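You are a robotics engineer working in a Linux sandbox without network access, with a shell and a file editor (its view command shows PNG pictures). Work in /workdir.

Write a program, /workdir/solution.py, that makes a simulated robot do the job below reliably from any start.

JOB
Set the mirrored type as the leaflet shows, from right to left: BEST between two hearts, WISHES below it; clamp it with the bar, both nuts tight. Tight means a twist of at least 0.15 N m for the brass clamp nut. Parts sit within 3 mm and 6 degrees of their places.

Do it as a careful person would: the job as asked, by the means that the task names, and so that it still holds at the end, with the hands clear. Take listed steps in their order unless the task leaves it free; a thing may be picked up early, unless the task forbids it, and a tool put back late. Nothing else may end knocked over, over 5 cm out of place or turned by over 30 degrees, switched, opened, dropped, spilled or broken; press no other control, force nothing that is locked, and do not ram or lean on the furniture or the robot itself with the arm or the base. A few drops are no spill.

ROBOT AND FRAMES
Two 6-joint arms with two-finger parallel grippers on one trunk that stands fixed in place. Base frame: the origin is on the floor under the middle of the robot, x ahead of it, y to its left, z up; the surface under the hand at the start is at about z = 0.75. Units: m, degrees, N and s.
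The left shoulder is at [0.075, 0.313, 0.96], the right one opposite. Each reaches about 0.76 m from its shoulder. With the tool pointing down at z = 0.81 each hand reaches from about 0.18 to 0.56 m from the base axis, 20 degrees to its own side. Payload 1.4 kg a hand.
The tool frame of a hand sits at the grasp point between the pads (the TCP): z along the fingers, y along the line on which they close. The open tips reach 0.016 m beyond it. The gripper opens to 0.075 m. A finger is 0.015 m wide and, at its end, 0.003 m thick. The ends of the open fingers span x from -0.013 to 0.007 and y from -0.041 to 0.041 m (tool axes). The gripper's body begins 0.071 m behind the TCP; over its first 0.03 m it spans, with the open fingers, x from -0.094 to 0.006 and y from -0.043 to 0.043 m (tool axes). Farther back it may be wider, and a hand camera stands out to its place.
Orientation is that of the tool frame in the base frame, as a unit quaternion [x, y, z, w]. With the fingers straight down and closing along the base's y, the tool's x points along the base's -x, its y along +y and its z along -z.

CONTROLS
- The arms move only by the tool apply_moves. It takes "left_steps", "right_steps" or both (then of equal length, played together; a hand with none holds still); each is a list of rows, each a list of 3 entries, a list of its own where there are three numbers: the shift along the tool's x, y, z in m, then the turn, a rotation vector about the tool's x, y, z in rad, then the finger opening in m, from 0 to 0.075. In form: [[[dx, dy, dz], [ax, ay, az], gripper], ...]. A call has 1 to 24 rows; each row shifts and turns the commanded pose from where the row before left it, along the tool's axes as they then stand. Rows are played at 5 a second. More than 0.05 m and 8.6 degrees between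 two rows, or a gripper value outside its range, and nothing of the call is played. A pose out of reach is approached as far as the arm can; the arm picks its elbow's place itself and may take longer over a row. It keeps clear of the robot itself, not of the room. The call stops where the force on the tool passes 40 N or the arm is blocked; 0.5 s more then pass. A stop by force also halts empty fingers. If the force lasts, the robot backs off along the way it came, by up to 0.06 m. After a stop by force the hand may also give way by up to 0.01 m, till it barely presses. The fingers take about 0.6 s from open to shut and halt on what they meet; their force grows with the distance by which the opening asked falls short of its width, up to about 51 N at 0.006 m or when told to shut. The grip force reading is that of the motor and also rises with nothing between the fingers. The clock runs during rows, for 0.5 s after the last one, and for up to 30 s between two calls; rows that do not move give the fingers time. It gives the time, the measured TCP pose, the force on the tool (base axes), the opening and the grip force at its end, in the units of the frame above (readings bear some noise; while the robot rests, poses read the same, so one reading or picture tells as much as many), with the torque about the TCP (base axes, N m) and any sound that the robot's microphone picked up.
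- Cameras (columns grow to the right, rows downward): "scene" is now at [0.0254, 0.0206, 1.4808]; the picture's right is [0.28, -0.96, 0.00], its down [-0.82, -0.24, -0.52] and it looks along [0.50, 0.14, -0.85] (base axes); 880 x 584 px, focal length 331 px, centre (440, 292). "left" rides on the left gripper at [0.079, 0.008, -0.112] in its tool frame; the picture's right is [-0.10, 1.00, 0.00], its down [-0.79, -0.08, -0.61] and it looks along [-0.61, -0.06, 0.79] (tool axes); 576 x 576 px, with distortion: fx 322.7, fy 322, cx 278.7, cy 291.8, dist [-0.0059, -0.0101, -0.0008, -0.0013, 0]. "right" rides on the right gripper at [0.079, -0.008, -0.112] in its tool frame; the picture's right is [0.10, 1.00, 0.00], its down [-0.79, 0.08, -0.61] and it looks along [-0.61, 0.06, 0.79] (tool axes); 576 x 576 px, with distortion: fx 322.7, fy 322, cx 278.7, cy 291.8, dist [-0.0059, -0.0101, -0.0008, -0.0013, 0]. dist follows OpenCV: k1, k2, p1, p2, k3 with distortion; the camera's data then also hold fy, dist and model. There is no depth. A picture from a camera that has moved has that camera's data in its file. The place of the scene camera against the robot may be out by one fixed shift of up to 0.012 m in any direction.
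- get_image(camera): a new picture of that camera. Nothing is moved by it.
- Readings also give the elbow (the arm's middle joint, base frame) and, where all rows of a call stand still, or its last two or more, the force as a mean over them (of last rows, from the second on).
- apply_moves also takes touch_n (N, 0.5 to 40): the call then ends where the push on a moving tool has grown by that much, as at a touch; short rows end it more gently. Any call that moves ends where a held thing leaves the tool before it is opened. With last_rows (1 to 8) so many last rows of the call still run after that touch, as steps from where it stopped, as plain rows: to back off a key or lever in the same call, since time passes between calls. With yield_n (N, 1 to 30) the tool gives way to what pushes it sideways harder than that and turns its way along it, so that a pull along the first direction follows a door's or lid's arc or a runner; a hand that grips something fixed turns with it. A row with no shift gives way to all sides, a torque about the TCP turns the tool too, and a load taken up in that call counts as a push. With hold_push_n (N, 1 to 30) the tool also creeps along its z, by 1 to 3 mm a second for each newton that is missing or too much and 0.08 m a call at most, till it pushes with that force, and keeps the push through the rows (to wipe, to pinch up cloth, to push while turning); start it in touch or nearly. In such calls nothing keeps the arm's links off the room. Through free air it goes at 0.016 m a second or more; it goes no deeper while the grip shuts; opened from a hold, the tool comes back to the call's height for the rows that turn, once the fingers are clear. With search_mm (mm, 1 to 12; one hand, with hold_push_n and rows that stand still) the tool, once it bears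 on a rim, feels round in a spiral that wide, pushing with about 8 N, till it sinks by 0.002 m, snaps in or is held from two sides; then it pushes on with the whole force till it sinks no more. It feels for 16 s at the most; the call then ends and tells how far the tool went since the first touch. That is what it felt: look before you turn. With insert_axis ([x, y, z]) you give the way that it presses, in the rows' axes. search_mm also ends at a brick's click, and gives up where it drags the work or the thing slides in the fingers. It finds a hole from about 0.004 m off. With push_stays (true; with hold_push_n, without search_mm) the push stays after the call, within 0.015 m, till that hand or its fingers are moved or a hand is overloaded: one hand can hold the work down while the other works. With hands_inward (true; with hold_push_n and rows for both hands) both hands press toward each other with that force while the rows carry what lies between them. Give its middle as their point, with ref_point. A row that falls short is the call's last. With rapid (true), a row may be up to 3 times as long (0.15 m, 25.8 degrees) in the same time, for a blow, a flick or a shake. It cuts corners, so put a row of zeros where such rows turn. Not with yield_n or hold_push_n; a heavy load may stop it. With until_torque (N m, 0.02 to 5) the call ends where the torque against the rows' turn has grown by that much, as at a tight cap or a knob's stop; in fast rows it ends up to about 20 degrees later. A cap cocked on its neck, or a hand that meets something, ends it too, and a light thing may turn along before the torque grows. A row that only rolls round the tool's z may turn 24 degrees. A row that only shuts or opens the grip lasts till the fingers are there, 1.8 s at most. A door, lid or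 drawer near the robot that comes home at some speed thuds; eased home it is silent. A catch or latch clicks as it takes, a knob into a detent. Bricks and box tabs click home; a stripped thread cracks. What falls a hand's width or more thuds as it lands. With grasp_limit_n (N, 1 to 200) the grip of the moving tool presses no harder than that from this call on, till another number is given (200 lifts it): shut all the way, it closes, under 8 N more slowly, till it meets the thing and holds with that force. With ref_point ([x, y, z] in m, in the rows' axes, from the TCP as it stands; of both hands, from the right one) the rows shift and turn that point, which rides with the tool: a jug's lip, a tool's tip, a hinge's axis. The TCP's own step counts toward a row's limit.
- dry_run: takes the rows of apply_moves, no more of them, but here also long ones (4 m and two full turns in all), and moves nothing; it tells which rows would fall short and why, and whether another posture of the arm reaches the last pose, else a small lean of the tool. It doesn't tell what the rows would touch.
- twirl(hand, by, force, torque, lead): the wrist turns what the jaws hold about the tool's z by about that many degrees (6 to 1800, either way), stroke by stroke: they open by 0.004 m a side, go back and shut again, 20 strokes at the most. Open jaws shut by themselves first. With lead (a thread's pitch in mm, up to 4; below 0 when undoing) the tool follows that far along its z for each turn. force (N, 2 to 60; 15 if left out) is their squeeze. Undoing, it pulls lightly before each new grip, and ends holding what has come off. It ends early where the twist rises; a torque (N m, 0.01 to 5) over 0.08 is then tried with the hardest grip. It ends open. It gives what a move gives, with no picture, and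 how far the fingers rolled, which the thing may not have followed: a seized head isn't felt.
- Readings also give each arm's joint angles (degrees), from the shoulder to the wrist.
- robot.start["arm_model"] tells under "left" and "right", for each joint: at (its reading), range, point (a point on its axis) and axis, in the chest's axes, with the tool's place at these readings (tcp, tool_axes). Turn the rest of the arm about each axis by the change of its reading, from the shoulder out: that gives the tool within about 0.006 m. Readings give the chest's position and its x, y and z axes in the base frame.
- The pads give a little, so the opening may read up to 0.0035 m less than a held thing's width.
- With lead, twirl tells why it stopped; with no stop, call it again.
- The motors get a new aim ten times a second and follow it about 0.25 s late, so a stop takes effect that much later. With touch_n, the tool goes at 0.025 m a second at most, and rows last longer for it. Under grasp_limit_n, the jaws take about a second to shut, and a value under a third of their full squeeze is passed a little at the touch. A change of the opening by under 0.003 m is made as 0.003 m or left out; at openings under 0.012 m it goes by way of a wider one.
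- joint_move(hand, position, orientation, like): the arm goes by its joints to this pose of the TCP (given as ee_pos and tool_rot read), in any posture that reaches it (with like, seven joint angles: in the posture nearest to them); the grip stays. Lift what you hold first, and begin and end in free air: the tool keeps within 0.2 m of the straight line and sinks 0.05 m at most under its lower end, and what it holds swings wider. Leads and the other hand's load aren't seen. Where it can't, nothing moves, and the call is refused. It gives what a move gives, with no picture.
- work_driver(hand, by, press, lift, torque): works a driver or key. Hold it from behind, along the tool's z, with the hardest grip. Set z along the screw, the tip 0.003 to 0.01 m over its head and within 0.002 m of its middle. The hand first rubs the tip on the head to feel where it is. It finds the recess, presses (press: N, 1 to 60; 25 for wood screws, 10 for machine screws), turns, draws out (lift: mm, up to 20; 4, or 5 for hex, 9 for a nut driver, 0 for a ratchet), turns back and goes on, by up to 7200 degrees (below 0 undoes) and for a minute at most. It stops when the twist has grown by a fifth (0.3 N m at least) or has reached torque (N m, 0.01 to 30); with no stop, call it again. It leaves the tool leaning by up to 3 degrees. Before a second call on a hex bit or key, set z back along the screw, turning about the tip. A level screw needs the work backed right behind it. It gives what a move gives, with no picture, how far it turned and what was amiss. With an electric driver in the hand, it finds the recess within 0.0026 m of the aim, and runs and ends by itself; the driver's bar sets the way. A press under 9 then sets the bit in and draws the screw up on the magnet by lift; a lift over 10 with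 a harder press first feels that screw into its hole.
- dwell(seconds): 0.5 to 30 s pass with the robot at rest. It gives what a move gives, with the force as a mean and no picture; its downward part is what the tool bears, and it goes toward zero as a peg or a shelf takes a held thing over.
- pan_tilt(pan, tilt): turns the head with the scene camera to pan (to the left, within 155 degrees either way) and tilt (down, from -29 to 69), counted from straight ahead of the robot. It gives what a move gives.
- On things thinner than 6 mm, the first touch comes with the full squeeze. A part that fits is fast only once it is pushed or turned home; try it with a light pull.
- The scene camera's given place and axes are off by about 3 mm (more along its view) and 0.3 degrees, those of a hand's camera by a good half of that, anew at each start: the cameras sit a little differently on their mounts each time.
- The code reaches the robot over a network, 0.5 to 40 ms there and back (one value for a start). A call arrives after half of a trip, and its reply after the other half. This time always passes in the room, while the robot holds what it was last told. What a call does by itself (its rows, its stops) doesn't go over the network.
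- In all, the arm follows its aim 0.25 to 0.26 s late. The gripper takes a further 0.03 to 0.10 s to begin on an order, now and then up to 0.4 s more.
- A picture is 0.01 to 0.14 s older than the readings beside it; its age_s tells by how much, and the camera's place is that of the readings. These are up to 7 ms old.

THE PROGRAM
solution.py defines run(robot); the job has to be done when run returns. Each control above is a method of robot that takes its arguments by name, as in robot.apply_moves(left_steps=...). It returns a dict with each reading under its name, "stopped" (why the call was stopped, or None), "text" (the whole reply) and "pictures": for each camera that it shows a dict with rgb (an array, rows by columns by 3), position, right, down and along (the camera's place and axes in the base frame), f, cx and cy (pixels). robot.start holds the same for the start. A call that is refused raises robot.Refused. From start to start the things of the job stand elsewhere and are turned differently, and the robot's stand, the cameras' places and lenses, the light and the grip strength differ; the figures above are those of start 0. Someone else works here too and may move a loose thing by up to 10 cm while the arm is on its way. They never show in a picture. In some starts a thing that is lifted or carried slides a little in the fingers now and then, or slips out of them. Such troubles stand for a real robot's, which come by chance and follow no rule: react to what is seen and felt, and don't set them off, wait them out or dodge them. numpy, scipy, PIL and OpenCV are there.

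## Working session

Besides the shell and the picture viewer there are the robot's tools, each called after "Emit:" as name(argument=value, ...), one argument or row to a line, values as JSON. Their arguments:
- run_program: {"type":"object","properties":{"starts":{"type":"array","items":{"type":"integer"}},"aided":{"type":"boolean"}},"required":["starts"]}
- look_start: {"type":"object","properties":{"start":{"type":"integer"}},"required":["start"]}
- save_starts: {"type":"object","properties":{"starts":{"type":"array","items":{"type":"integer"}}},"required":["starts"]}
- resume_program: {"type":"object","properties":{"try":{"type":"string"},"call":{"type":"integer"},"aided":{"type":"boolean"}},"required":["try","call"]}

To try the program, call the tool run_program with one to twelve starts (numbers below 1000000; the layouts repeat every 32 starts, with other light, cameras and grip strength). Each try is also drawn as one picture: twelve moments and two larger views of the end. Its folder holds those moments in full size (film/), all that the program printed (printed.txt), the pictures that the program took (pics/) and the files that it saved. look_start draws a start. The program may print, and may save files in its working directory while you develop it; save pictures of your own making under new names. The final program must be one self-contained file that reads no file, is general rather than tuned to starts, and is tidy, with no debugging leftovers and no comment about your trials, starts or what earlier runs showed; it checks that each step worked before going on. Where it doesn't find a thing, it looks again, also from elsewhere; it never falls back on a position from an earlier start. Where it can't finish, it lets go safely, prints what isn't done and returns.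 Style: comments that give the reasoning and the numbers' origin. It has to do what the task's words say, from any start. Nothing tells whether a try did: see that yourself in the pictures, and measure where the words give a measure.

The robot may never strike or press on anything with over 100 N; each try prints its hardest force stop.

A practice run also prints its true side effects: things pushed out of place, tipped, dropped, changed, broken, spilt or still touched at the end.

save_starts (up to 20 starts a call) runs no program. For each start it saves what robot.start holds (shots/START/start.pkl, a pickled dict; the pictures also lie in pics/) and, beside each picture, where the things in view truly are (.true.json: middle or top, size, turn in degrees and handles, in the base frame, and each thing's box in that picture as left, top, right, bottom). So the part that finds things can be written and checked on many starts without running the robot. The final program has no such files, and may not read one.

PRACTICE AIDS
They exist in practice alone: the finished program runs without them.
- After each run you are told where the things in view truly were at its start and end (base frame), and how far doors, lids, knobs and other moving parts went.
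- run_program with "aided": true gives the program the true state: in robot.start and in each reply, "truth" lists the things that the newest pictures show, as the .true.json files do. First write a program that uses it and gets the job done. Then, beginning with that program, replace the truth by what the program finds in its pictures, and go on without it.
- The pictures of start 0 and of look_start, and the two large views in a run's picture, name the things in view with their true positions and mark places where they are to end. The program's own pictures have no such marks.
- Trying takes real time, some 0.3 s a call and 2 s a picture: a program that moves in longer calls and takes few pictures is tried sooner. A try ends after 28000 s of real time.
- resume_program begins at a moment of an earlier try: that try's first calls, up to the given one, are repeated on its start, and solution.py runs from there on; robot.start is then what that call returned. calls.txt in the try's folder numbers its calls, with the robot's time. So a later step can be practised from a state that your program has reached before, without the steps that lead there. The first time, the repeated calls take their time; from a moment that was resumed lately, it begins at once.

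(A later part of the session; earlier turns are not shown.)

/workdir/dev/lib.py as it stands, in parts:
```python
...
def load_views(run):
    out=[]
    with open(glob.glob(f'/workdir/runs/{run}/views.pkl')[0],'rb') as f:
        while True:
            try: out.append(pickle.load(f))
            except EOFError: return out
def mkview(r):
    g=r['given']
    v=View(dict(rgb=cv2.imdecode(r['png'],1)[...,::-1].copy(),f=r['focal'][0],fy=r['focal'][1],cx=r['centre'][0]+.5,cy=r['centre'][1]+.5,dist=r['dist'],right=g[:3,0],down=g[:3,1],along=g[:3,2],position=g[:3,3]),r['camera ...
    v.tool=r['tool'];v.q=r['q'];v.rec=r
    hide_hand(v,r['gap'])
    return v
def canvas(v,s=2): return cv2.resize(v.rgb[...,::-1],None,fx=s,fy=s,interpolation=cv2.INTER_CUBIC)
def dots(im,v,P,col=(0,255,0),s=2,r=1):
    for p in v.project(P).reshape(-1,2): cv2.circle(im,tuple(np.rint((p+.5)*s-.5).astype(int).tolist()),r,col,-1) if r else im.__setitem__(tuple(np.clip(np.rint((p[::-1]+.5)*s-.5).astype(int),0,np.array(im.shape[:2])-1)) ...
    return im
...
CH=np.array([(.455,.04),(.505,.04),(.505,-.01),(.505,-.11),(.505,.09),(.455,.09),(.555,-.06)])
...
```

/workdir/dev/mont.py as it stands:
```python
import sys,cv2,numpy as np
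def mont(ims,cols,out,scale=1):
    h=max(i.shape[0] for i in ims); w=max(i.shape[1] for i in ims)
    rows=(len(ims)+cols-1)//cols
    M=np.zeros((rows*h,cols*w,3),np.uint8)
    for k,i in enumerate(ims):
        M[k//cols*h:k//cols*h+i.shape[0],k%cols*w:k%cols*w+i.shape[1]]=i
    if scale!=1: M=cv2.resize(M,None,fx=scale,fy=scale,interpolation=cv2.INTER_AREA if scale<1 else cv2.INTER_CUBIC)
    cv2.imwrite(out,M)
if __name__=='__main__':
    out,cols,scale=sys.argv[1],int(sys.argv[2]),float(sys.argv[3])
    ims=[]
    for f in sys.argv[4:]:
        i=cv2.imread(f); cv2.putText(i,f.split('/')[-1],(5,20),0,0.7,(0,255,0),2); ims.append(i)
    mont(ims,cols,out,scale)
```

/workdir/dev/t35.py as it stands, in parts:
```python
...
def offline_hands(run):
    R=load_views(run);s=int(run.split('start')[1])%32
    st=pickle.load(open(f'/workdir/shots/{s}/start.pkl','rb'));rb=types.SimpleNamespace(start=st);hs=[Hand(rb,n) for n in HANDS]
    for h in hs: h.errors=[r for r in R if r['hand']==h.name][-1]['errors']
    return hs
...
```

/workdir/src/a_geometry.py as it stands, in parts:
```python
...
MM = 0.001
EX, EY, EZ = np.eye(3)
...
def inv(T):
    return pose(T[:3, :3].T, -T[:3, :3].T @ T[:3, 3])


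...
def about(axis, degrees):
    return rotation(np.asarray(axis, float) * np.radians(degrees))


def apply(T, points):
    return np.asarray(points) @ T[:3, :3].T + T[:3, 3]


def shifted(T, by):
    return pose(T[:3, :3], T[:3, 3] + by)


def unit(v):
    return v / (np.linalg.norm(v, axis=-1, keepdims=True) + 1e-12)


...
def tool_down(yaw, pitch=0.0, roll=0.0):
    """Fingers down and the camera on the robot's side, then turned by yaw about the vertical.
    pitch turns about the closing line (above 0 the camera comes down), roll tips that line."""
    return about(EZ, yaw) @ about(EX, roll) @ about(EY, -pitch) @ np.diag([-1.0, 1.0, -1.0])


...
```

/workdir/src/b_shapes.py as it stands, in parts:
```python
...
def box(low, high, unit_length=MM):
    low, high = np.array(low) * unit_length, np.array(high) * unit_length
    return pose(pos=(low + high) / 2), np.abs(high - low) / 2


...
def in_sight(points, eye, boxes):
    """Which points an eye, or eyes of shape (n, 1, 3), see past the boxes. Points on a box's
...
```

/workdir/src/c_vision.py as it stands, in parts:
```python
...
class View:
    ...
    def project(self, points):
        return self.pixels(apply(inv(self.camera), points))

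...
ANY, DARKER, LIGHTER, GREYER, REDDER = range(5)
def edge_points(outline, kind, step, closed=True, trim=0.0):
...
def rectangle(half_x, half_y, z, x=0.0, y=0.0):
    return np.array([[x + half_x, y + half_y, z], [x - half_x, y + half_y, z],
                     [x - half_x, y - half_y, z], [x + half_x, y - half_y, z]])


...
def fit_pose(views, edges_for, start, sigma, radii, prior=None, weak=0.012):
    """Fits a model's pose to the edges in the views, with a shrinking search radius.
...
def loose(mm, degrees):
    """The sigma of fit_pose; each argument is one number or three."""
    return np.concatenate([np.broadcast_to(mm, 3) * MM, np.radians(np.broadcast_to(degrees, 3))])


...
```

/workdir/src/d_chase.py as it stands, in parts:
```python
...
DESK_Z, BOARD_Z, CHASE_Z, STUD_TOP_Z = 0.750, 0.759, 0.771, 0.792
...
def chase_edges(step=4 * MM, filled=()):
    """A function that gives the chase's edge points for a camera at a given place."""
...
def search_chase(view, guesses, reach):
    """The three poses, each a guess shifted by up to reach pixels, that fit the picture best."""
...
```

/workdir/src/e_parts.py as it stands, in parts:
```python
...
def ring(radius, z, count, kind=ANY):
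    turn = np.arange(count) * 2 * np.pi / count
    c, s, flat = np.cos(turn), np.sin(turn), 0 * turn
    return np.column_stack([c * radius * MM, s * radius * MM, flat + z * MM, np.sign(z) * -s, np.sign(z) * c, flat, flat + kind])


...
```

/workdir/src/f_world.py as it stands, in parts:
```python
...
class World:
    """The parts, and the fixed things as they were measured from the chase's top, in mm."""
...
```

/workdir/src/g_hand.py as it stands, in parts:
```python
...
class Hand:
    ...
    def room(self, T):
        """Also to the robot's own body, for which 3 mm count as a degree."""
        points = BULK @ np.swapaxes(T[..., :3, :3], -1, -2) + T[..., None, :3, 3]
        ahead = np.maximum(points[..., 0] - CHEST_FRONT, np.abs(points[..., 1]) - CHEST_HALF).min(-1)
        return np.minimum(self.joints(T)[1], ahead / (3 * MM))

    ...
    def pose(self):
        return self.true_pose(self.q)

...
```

```bash
cd /workdir; ls runs; ls runs/00[1-3]*/pics | head -40; cat dev/show.py; cat dev/ins.py; cat dev/sum.sh; cat dev/t35.py; cat dev/lib.py
```

```text
002_start1
004_start0
005_start0
005_start12
005_start3
006_start0
006_start13
006_start19
006_start2
007_start0
008_start0
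009_start0
010_start0
011_start0
012_start0
012_start18
012_start19
012_start3
013_start0
013_start19
014_start0
014_start1
014_start10
014_start13
014_start14
014_start2
014_start3
014_start4
014_start5
014_start6
014_start7
014_start8
015_start0
015_start14
015_start7
016_start7
017_start0
017_start14
017_start2
017_start7
000_left.json
000_left.png
000_right.json
000_right.png
000_scene.json
000_scene.png
from lib import *
# show.py run i,j,k [crop]  -> /tmp/a.png ; without indices lists tags
R=load_views(sys.argv[1])
if len(sys.argv)<3:
    last=None
    for i,r in enumerate(R):
        if (r['tag'],r['hand'])!=last: print(i,r['tag'],r['hand'][0],end=' | ');last=(r['tag'],r['hand'])
    print(len(R));sys.exit()
idx=[]
for a in sys.argv[2].split(','):
    idx+=list(range(int(a.split(':')[0]),int(a.split(':')[1]))) if ':' in a else [int(a)]
mode=sys.argv[3] if len(sys.argv)>3 else 'top'
ims=[]
for i in idx:
    r=R[i];v=mkview(r);s=2 if mode=='zoom' else 1;im=canvas(v,s)
    for kind,T,glyph in r.get('parts',[]) if mode!='raw' else []:
        p=globals()[kind](T);p.glyph=glyph;E=p.edges(apply(inv(T),v.camera[:3,3]));P=apply(T,E[:,:3])
        if (apply(inv(v.camera),P)[:,2]>.03).all(): dots(im,v,P[v.sees(v.project(P),1)|(s==2)],(0,255,0),s,0)
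    im=im[130*2:330*2,180*2:380*2] if mode=='zoom' else cv2.resize(im[:390],None,fx=.7,fy=.7,interpolation=cv2.INTER_AREA)
    cv2.putText(im,'%d %s'%(i,r['tag']),(3,14),0,.5,(0,255,255),1);ims.append(im)
while len(ims)%4 and len(ims)>4: ims.append(0*ims[0])
cv2.imwrite('/tmp/a.png',np.vstack([np.hstack(ims[k:k+4]) for k in range(0,len(ims),4)]))
import sys,glob,re
def nums(s): return [float(x) for x in re.findall(r'-?\d+\.?\d*',s)]
only=len(sys.argv)>2
tot=[0,0]
for f in sorted(glob.glob(f'../runs/{sys.argv[1]}*/dev.txt')):
    k=0;rows=[];cur={}
    for l in open(f):
        l=l.strip()
        if l.startswith('##'): head=l.split()[1]+' '+('L' if ' left ' in l else 'R');n=0;rows=[]
        for key in ('hover','land','corner','press','verdict'):
            if l.startswith(key): cur[key]=nums(l)
        if l.startswith('verdict'):
            F=lambda v:' '.join('%5.1f'%x for x in v)
            rows.append('%.2f|%s |%s |%s r%s |%s'%(cur['hover'][0],F(cur['land'][:3]),F(cur['corner'][:3]),F(cur['press'][:3]),F(cur['press'][3:6]),F(cur['verdict'])))
        if (l.startswith('SET') or l.startswith('FAIL')) and rows:
            tot[0]+=1;tot[1]+=len(rows)==1 and l.startswith('SET')
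            if len(rows)>1 or not only or l.startswith('FAIL'):
                for r in rows[:3]: print(f.split('start')[1].split('/')[0],'k%-2d'%k,head.ljust(7),r)
                print('     ',len(rows),l[:70])
            k+=l.startswith('SET');rows=[]
print('first time',tot[::-1])
#!/bin/sh
# sum.sh RUNPREFIX : counts per start
for d in /workdir/runs/$1*; do f=$d/dev.txt; echo "$(basename $d) moves $(grep -c '^##' $f) tries $(grep -c verdict $f) set $(grep -c SET $f) changed $(grep -c changed $f) fail $(grep -c FAIL $f) $(tail -1 $f | cut -c1-80)"; done
from lib import *
import types
def offline_hands(run):
    R=load_views(run);s=int(run.split('start')[1])%32
    st=pickle.load(open(f'/workdir/shots/{s}/start.pkl','rb'));rb=types.SimpleNamespace(start=st);hs=[Hand(rb,n) for n in HANDS]
    for h in hs: h.errors=[r for r in R if r['hand']==h.name][-1]['errors']
    return hs
if __name__=='__main__':
  for run in ['014_start'+a for a in sys.argv[1:]] or SURVEYS:
    R,C,TR=dataset(run);V=[mkview(r) for r in R];W=World(C);hands=offline_hands(run)
    W.behind+=placed(C,[box((84,-122,-20),(108,122,8))])
    sp=desk_grid(C,(-.23,.16),(-.39,.39));l=apply(inv(C),sp);sp=sp[~((l[:,0]>.11)&(l[:,1]>.15))]
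    discover(V,W,sp);out=[];t0=time.time();n=0
    for p in W.parts:
        if isinstance(p,Block) and p.glyph is None:
            t=min(TR,key=lambda t:np.linalg.norm(t['p']-p.pose[:3,3]));p.glyph=t['short'].upper() if len(t['short'])==1 else t['short'];out.append('?'+p.glyph)
    for k in range(12):
        s=''
        for _ in range(5):
            c=[p for p in W.parts if p.glyph==TEXT[k] and not p.home];n+=len(c)
            if not c: s+='none';break
            m,p=min(((plan(hands,W,p,setting_costs(hands,W,p,k)),p) for p in c),key=lambda m:m[0].cost)
            if not np.isfinite(m.cost): s+='INF';W.parts.remove(p);break
            s+='%s%.1f'%(m.hand.name[0],m.cost)
            if m.stopover is None: p.pose=C@seat(k);p.home=True;s+='(%d)'%np.degrees(np.arcsin((p.pose@m.grip)[2,0]));break
            p.pose=m.stopover
        out.append(s)
    print(run,C[:2,3],'%.2fs'%((time.time()-t0)/n),' '.join(out))
import glob as _g
for _f in sorted(_g.glob('/workdir/src/*.py')): exec(compile(open(_f).read(),_f,'exec'))
import pickle,json,sys,time,glob,os
from mont import mont
np.set_printoptions(precision=2,suppress=True,linewidth=170)
def load_views(run):
    out=[]
    with open(glob.glob(f'/workdir/runs/{run}/views.pkl')[0],'rb') as f:
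        while True:
            try: out.append(pickle.load(f))
            except EOFError: return out
def mkview(r):
    g=r['given']
    v=View(dict(rgb=cv2.imdecode(r['png'],1)[...,::-1].copy(),f=r['focal'][0],fy=r['focal'][1],cx=r['centre'][0]+.5,cy=r['centre'][1]+.5,dist=r['dist'],right=g[:3,0],down=g[:3,1],along=g[:3,2],position=g[:3,3]),r['camera'])
    v.tool=r['tool'];v.q=r['q'];v.rec=r
    hide_hand(v,r['gap'])
    return v
def canvas(v,s=2): return cv2.resize(v.rgb[...,::-1],None,fx=s,fy=s,interpolation=cv2.INTER_CUBIC)
def dots(im,v,P,col=(0,255,0),s=2,r=1):
    for p in v.project(P).reshape(-1,2): cv2.circle(im,tuple(np.rint((p+.5)*s-.5).astype(int).tolist()),r,col,-1) if r else im.__setitem__(tuple(np.clip(np.rint((p[::-1]+.5)*s-.5).astype(int),0,np.array(im.shape[:2])-1)),col)
    return im
def load_all(path):
    out=[]
    with open(path,'rb') as f:
        while True:
            try: out.append(pickle.load(f))
            except EOFError: return out
CH=np.array([(.455,.04),(.505,.04),(.505,-.01),(.505,-.11),(.505,.09),(.455,.09),(.555,-.06)])
def dataset(run):
    R=load_views(run);C=pickle.load(open(f'/workdir/runs/{run}/C.pkl','rb'))['C']
    off=np.append(C[:2,3]-CH[np.argmin(np.linalg.norm(CH-C[:2,3],axis=1))],0)
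    T={}
    s=int(run.split('start')[1])%32
    ts=[t for c in ('scene','left','right') for t in json.load(open(f'/workdir/shots/{s}/pics/000_{c}.true.json'))['things']]+[t for r in R for t in r['truth'] or []]
    for t in ts:
        if 'size' in t and ('block' in t['name'] or 'nut' in t['name']):
            t=dict(t);t['p']=np.array(t['centre'])+off;t['short']=t['name'].replace(' type block','').replace('letter ','').replace('brass clamp ','')
            if not any(u['name']==t['name'] and np.linalg.norm(u['p']-t['p'])<.004 for u in T.values()): T[len(T)]=t
    return [r for r in R if r['tag']=='survey'],C,list(T.values())
SURVEYS=['014_start%d'%s for s in (0,1,2,3,4,5,6,7,8,10,13,14)]
```

View /workdir/runs/017_start0/film.png

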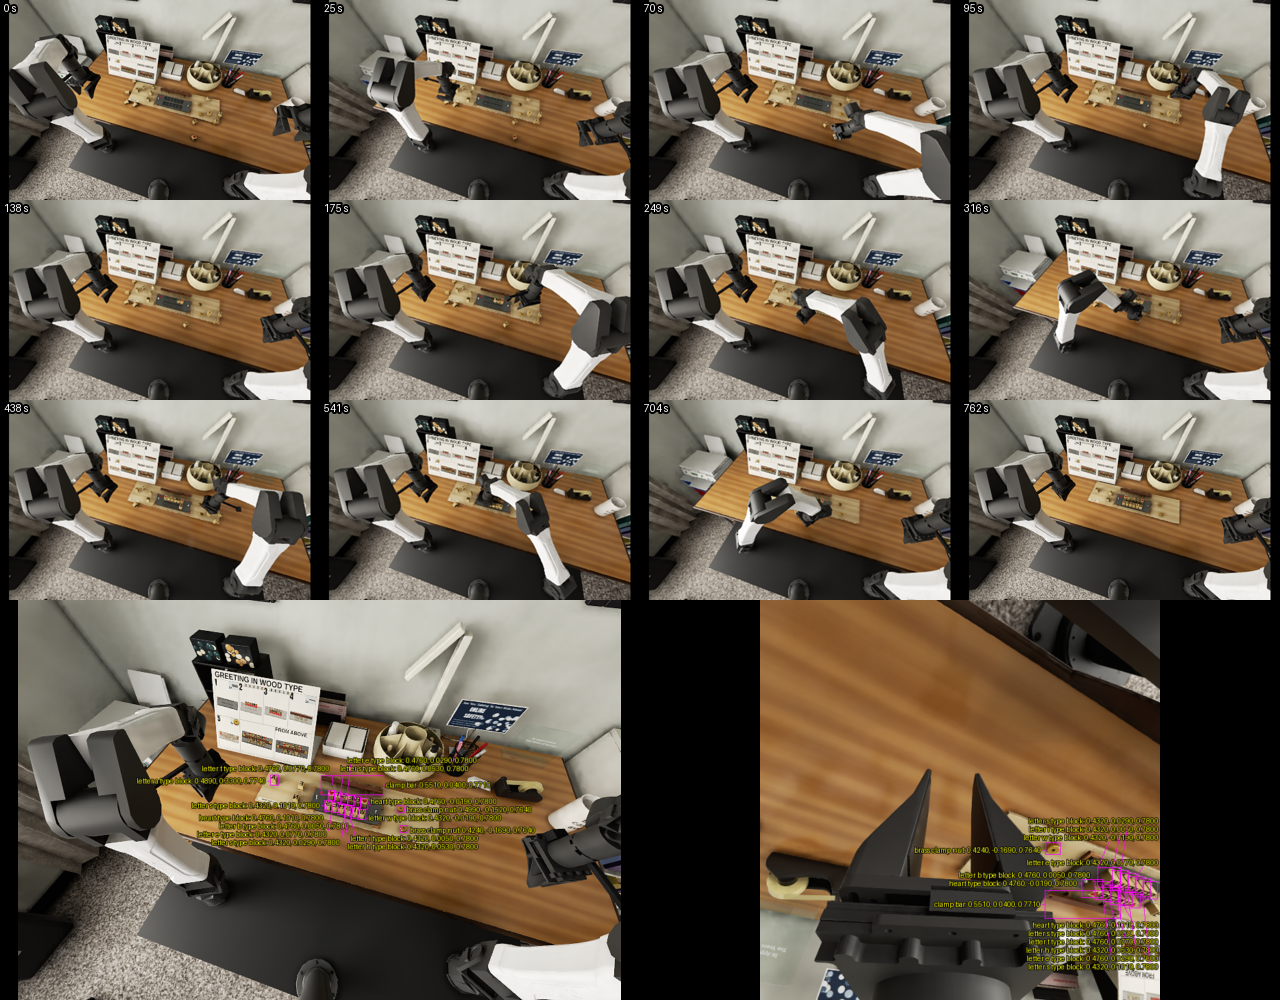

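```bash
cd /workdir; head -5 runs/017_start0/calls.txt; tail -3 runs/017_start2/calls.txt; cat dev/build.py; cat > dev/t40.py <<'EOF'
from lib import *
from t35 import offline_hands
hands=offline_hands('014_start0')
for h in hands: h.errors=np.zeros(18)
for c in CH:
    C=pose(pos=[*c,CHASE_Z]);W=World(C)
    out=[]
    for h in hands:
        for name,x in (('pick',.096),('seat',0)):
            row_=[]
            for tip in (0,5,10,15,20,25):
                best=(-99,)
                for yaw in (90,-90):
                    for pitch in range(-30,46,5):
                        R=about(EY,-tip)@tool_down(yaw,pitch)
                        T=pose(R,apply(C,[x,.095*h.side,0]));T=T@pose(pos=[0,0,-.014])
                        r=min(h.room(T),h.room(shifted(T,.04*EZ)))
                        best=max(best,(round(float(r)),yaw,pitch))
                row_.append('%d:%d(%d,%d)'%(tip,*best))
                if best[0]>15: break
            out.append(h.name[0]+' '+name+' '+' '.join(row_))
    print(c);print('   '+'\n   '.join(out))
EOF
cd dev; python3 t40.py
```

```text
1 1.2 s apply_moves
2 2.3 s apply_moves
3 3.9 s apply_moves
4 3.9 s get_image
5 5.5 s apply_moves
622 725.8 s apply_moves
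623 725.8 s get_image
624 728.8 s apply_moves
"""build.py [test.py]: joins src/*.py (and a test file that overrides run) into solution.py"""
import sys,glob
parts=[open(f).read().strip('\n') for f in sorted(glob.glob('/workdir/src/*.py'))]
for f in sys.argv[1:]: parts.append(open(f).read().strip('\n'))
src='\n\n\n'.join(parts)+'\n'
compile(src,'solution.py','exec')
open('/workdir/solution.py','w').write(src)
[0.46 0.04]
   l pick 0:34(-90,45)
   l seat 0:46(-90,30)
   r pick 0:37(90,45)
   r seat 0:54(90,35)
[0.51 0.04]
   l pick 0:-6(90,-30) 5:14(-90,45) 10:34(-90,45)
   l seat 0:42(-90,40)
   r pick 0:-12(90,45) 5:7(90,45) 10:26(90,45)
   r seat 0:48(90,40)
[ 0.51 -0.01]
   l pick 0:-8(90,-30) 5:11(-90,45) 10:31(-90,45)
   l seat 0:47(-90,40)
   r pick 0:-7(90,45) 5:13(90,45) 10:33(90,45)
   r seat 0:45(90,40)
[ 0.51 -0.11]
   l pick 0:-25(90,-30) 5:-8(90,-30) 10:9(-90,45) 15:27(-90,45)
   l seat 0:49(-90,45)
   r pick 0:-11(90,40) 5:9(90,45) 10:31(90,35)
   r seat 0:34(90,30)
[0.51 0.09]
   l pick 0:-9(90,-25) 5:11(-90,45) 10:32(-90,40)
   l seat 0:36(-90,30)
   r pick 0:-21(-90,-30) 5:-3(90,45) 10:15(90,45) 15:33(90,45)
   r seat 0:49(90,40)
[0.46 0.09]
   l pick 0:27(90,-25)
   l seat 0:42(-90,20)
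   r pick 0:26(90,45)
   r seat 0:54(90,40)
[ 0.56 -0.06]
   l pick 0:-64(90,-30) 5:-45(-90,45) 10:-26(-90,45) 15:-7(-90,45) 20:11(-90,45) 25:28(-90,45)
   l seat 0:29(-90,45)
   r pick 0:-57(90,45) 5:-37(90,45) 10:-16(90,45) 15:4(90,45) 20:24(90,45)
   r seat 0:30(90,45)
```

```bash
cd /workdir/dev; cat > t41.py <<'EOF'
from lib import *
def bar_edges(hx,hy,hz,hole,r,step=3*MM):
    E=[]
    for z in (-hz,hz):
        E.append(edge_points(rectangle(hx*MM,hy*MM,z*MM),ANY,step,trim=3*MM))
    for y in (-hole,hole):
        e=ring(r,hz,12);e[:,1]+=y*MM;E.append(e)
    return np.concatenate(E)
ims=[]
for run in ('017_start0','017_start2'):
    R=load_views(run);C=pickle.load(open(f'/workdir/runs/{run}/C.pkl','rb'))['C']
    B=C@pose(pos=[.096,0,0]);c=[]
    for i,r in enumerate(R):
        for y in (-.1,.1):
            p=apply(B,[0,y,0]);l=apply(inv(r['camera']),p)
            if l[2]>0 and abs(l[0]/l[2])<.6 and -.7<l[1]/l[2]<-.1: c.append((np.linalg.norm(l),i,y))
    c.sort();print(c[:6])
    for _,i,y in c[:1]+c[3:4]+c[8:9]:
        v=mkview(R[i]);E=bar_edges(10,120,4,110,3.75);sh=[box((-10,-120,-4),(10,120,4))]
        ed=lambda eye:E[in_sight(E[:,:3],eye,sh)]
        T,share,n=fit_pose([v],ed,B,loose(3,1),(6,4,3,2));print(i,share,n,(inv(B)@T)[:3,3]*1000)
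        s=4;im=canvas(v,s);dots(im,v,apply(T,ed(apply(inv(T),v.camera[:3,3]))[:,:3]),s=s,r=1)
        px=v.project(apply(B,[0,y,0]))*s;im=cv2.copyMakeBorder(im,300,300,300,300,0)
        x0,y0=px.astype(int)+300;ims.append(im[y0-200:y0+200,x0-230:x0+230])
cv2.imwrite('/tmp/a.png',np.vstack([np.hstack(ims[:3]),np.hstack(ims[3:])]))
EOF
python3 t41.py
```

```text
[(np.float64(0.21570664307616327), 5, 0.1), (np.float64(0.22612961816544672), 9, 0.1), (np.float64(0.2508533367871055), 19, -0.1), (np.float64(0.25675597146167817), 48, 0.1), (np.float64(0.26363510041642535), 7, 0.1), (np.float64(0.26465422184256654), 13, -0.1)]
5 0.93203884 206 [ 4.8   0.32 -3.94]
48 0.9316041 188 [ 2.36  4.47 -2.92]
44 0.4388307 151 [ 1.36 -0.22  0.08]
[(np.float64(0.21081509809411567), 27, -0.1), (np.float64(0.2109562641530494), 29, -0.1), (np.float64(0.2114400956154592), 31, -0.1), (np.float64(0.22285989418317073), 40, -0.1), (np.float64(0.2266053893727085), 25, -0.1), (np.float64(0.22666545733163657), 36, -0.1)]
27 0.9281046 153 [ 2.35 -4.93 -3.74]
40 0.98275864 174 [ 1.25 -4.42 -3.55]
37 0.9195402 174 [ 1.97 -1.88 -2.16]
```

View /tmp/a.png

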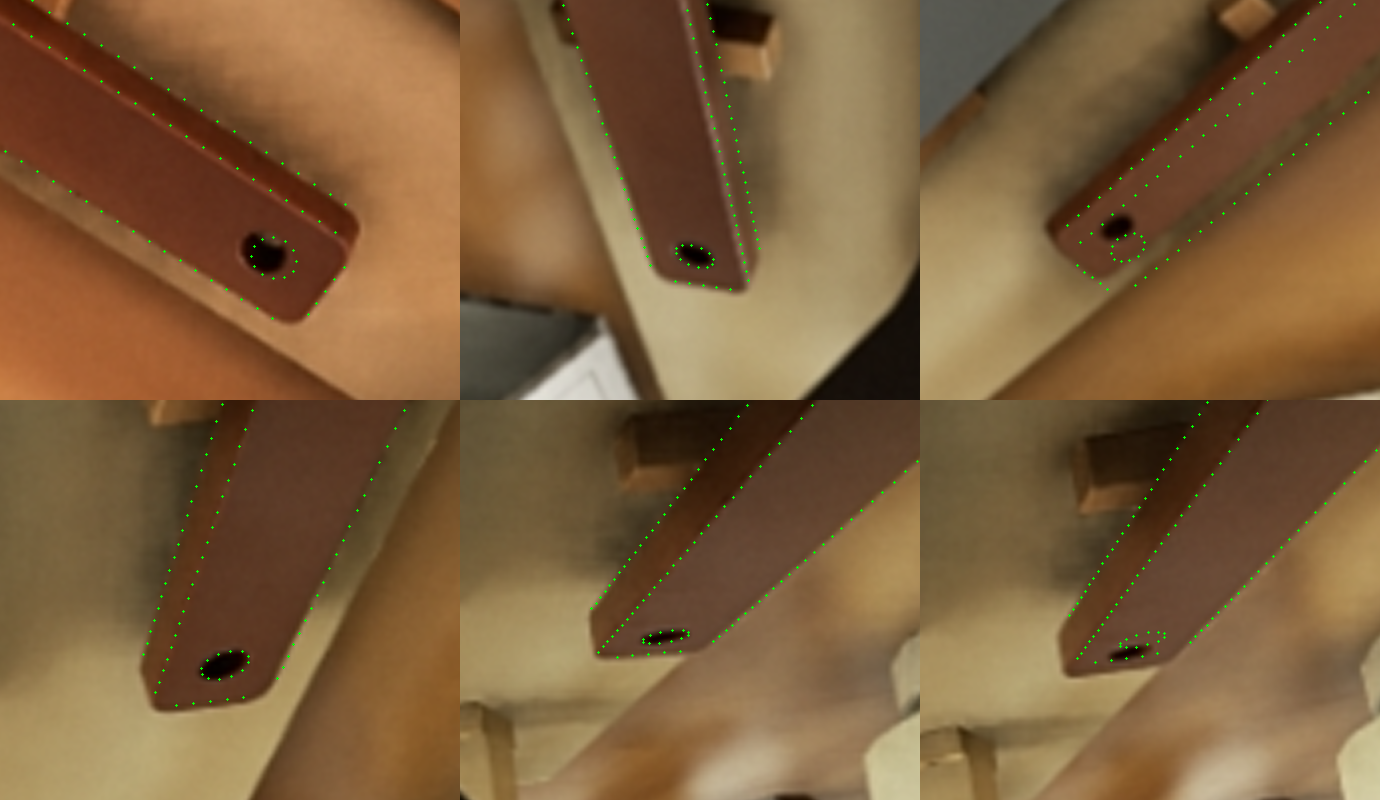

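```bash
cd /workdir/dev; cat > t42.py <<'EOF'
from lib import *
res=[]
for run in ['014_start%d'%s for s in (1,2,3,4,5,6,7,8)]:
    R=load_views(run);C=pickle.load(open(f'/workdir/runs/{run}/C.pkl','rb'))['C']
    V=[]
    for r in R:
        if r['tag']!='calib': continue
        v=mkview(r)
        fits=[fit_pose([v],chase_edges(),T,loose(30,10),(8,6,4,3,2,2)) for T in search_chase(v,[C@pose(about(EZ,t)) for t in (-4,0,4)],70)[:2]]
        T,sh,n=max(fits,key=lambda f:f[1])
        if sh>.8 and n>150: v.camera=C@inv(T)@v.camera;V.append(v)
    B=C@pose(pos=[.096,0,0]);sh=[box((-10,-120,-4),(10,120,4))]
    def line(a,b,sig,kind=ANY,cond=lambda eye:True):
        E=edge_points([np.array(a)*MM,np.array(b)*MM],kind,2*MM,False)
        T,s,n=fit_pose(V,lambda eye:E if cond(eye) else E[:0],B,loose(sig,.001),(5,4,3,2,2));return (inv(B)@T)[:3,3]*1000,s,n
    o=[]
    for y in (-110,110):
        E=ring(3.75,4,16,DARKER);E[:,1]+=y*MM
        T,s,n=fit_pose(V,lambda eye:E,B,loose(3,.001),(6,4,3,2,2));d=(inv(B)@T)[:3,3]*1000;o+=[d[0],y+d[1],4+d[2]]
    # silhouette edges only
    d,s,n=line((10,-100,4),(10,100,4),(3,.01,.01),DARKER,lambda e:e[0]<0);o+=[10+d[0]]
    d,s,n=line((-10,100,4),(-10,-100,4),(3,.01,.01),DARKER,lambda e:e[0]>0);o+=[-10+d[0]]
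    d,s,n=line((-10,100,-4),(-10,-100,-4),(3,.01,.01),DARKER,lambda e:e[0]<-.03);o+=[-10+d[0]]
    d,s,n=line((6,120,4),(-6,120,4),(.01,3,.01),DARKER,lambda e:e[1]<.1);o+=[120+d[1]]
    d,s,n=line((-6,-120,4),(6,-120,4),(.01,3,.01),DARKER,lambda e:e[1]>-.1);o+=[-120+d[1]]
    print(run,len(V),np.array(o));res.append(o)
print(np.median(res,0))
EOF
time python3 t42.py
```

```text
014_start1 16 [  -0.01 -108.      4.16    0.14  108.14    3.77    9.33  -10.     -9.48  119.55 -119.61]
014_start2 16 [  -0.68 -107.79    4.33   -0.06  108.07    4.06    9.72  -10.     -9.49  119.57 -119.67]
014_start3 0 [   0. -110.    4.    0.  110.    4.   10.  -10.  -10.  120. -120.]
014_start4 15 [   0.44 -108.12    4.08   -0.23  108.66    4.22    9.97  -10.     -9.36  119.92 -119.48]
014_start5 14 [  -0.75 -107.44    4.45   -0.17  108.33    4.02    9.57  -10.     -9.58  119.71 -119.62]
014_start6 14 [  -0.58 -107.61    4.18   -0.1   108.24    3.91    9.53  -10.     -9.69  119.75 -119.54]
014_start7 16 [  -0.25 -108.03    4.31    0.    108.2     4.06    9.71  -10.     -9.28  119.6  -119.65]
014_start8 16 [  -0.43 -107.77    4.45    0.18  108.42    3.81    9.72  -10.     -9.33  119.68 -119.86]
[  -0.34 -107.89    4.24   -0.03  108.28    4.01    9.72  -10.     -9.48  119.69 -119.63]
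real	0m38.532s
user	0m34.392s
sys	0m4.309s
```

```bash
cd /workdir/dev; cat > t43.py <<'EOF'
from lib import *
ims=[]
for run in ('017_start0','017_start2'):
    R=load_views(run);C=pickle.load(open(f'/workdir/runs/{run}/C.pkl','rb'))['C'];c=[]
    for i,r in enumerate(R):
        for y in (-.11,.11):
            p=apply(C,[0,y,.01]);l=apply(inv(r['camera']),p)
            if l[2]>0 and abs(l[0]/l[2])<.7 and -.75<l[1]/l[2]<-.0 and r['tag'].startswith('set'): c.append((np.linalg.norm(l),i,y))
    c.sort();print([(round(a,3),i,y) for a,i,y in c[:12]])
    for _,i,y in c[:1]+c[4:5]+c[10:11]+c[20:21]:
        v=mkview(R[i]);T,sh,n=fit_pose([v],chase_edges(2*MM),R[i]['seen'],loose(2,.4),(4,3,2,2));print(sh,n)
        s=7;im=canvas(v,s)
        for yy,col in ((108,(0,255,0)),(110,(0,0,255))):
          for z in (.01,21):
            P=ring(3,z,12)[:,:3]+[0,np.sign(y)*yy*MM,0];dots(im,v,apply(T,P),col,s=s,r=1)
        px=v.project(apply(T,[0,y,.01]))*s;im=cv2.copyMakeBorder(im,300,300,300,300,0)
        x0,y0=px.astype(int)+300;ims.append(im[y0-200:y0+200,x0-180:x0+180])
cv2.imwrite('/tmp/a.png',np.vstack([np.hstack(ims[:4]),np.hstack(ims[4:])]))
EOF
python3 t43.py
```

```text
[(np.float64(0.102), 35, -0.11), (np.float64(0.111), 27, -0.11), (np.float64(0.112), 91, -0.11), (np.float64(0.117), 87, -0.11), (np.float64(0.124), 131, 0.11), (np.float64(0.126), 129, 0.11), (np.float64(0.126), 127, 0.11), (np.float64(0.126), 63, 0.11), (np.float64(0.127), 117, 0.11), (np.float64(0.127), 121, 0.11), (np.float64(0.128), 115, 0.11), (np.float64(0.128), 113, 0.11)]
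0.66543585 509
0.41269737 474
0.3965925 488
0.710315 518
[(np.float64(0.117), 99, -0.11), (np.float64(0.125), 126, 0.11), (np.float64(0.128), 68, 0.11), (np.float64(0.128), 136, 0.11), (np.float64(0.13), 134, 0.11), (np.float64(0.148), 135, 0.11), (np.float64(0.158), 67, 0.11), (np.float64(0.162), 125, 0.11), (np.float64(0.165), 133, 0.11), (np.float64(0.165), 98, -0.11), (np.float64(0.201), 27, -0.11), (np.float64(0.202), 31, -0.11)]
0.52119046 369
0.42927313 403
0.77232754 507
0.4455389 573
```

View /tmp/a.png

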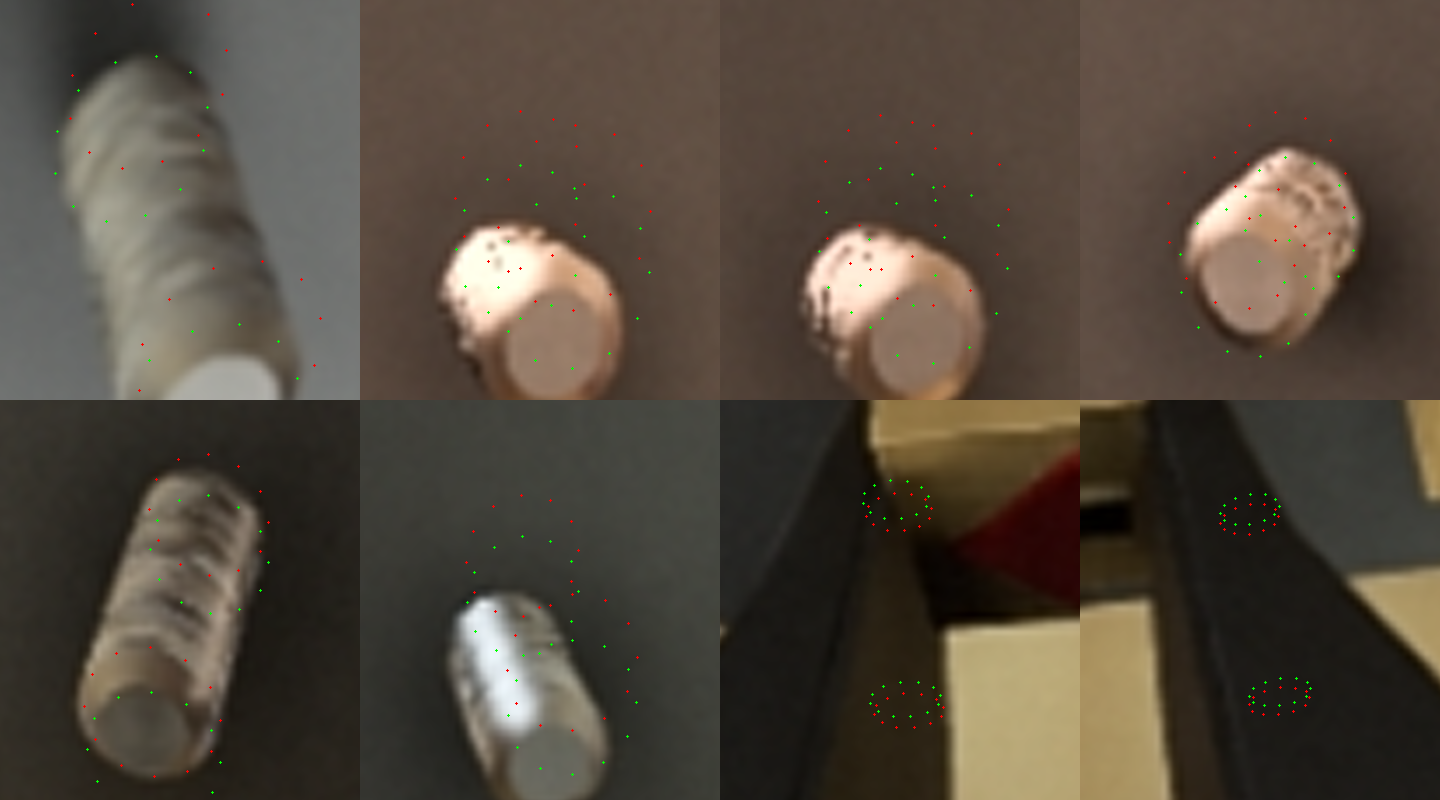

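```bash
cd /workdir/dev; cat > t44.py <<'EOF'
from lib import *
ims=[]
for run in ['014_start%d'%s for s in (1,2,4,5,7)]:
    R=load_views(run);C=pickle.load(open(f'/workdir/runs/{run}/C.pkl','rb'))['C'];c=[]
    for i,r in enumerate(R):
        if r['tag']!='calib' or i%8<3: continue
        for y in (-.108,.108):
            p=apply(C,[0,y,.01]);l=apply(inv(r['camera']),p);s=unit(r['camera'][:3,3]-p)
            if l[2]>0 and abs(l[0]/l[2])<.7 and -.75<l[1]/l[2]<-.05: c.append((np.linalg.norm(l)/np.hypot(*s[:2]),i,y))
    c.sort()
    for _,i,y in c[:2]:
        v=mkview(R[i]);T,sh,n=fit_pose([v],chase_edges(2*MM),C,loose(10,3),(8,6,4,3,2,2));print(sh,n,_)
        # resample on the vertical plane through the stud's axis, facing the camera
        p=apply(T,[0,y,0]);s=unit((v.camera[:3,3]-p)*[1,1,0]);u=np.cross(EZ,s)
        a=np.arange(-10,10,.08)*MM;h=np.arange(34,-6,-.08)*MM
        P=p+a[None,:,None]*u+h[:,None,None]*T[:3,2]
        im=cv2.remap(v.rgb[...,::-1].copy(),v.project(P).astype(np.float32),None,cv2.INTER_CUBIC)
        for z in range(0,32,5): r_=int((34-z)/.08);cv2.line(im,(0,r_),(60,r_),(0,255,0));cv2.putText(im,str(z),(0,r_-2),0,.4,(0,255,0))
        for x in (-3,0,3): cv2.line(im,(int((x+10)/.08),0),(int((x+10)/.08),40),(0,255,0));cv2.line(im,(int((x+10)/.08),470),(int((x+10)/.08),500),(0,255,0))
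        ims.append(im)
cv2.imwrite('/tmp/a.png',np.vstack([np.hstack(ims[:5]),np.hstack(ims[5:])]))
EOF
python3 t44.py
```

```text
0.96332866 709 0.21373284192880254
0.8899859 709 0.2191939975235033
0.96897036 709 0.20469046960028695
0.95836747 709 0.2150513118568697
0.20672382 816 0.18713599066859415
0.97179127 709 0.21834015582947797
0.8307604 709 0.20213022019542812
0.8848485 825 0.22662975403595045
0.90973204 709 0.2146733147150069
0.96755993 709 0.21568236117176504
```

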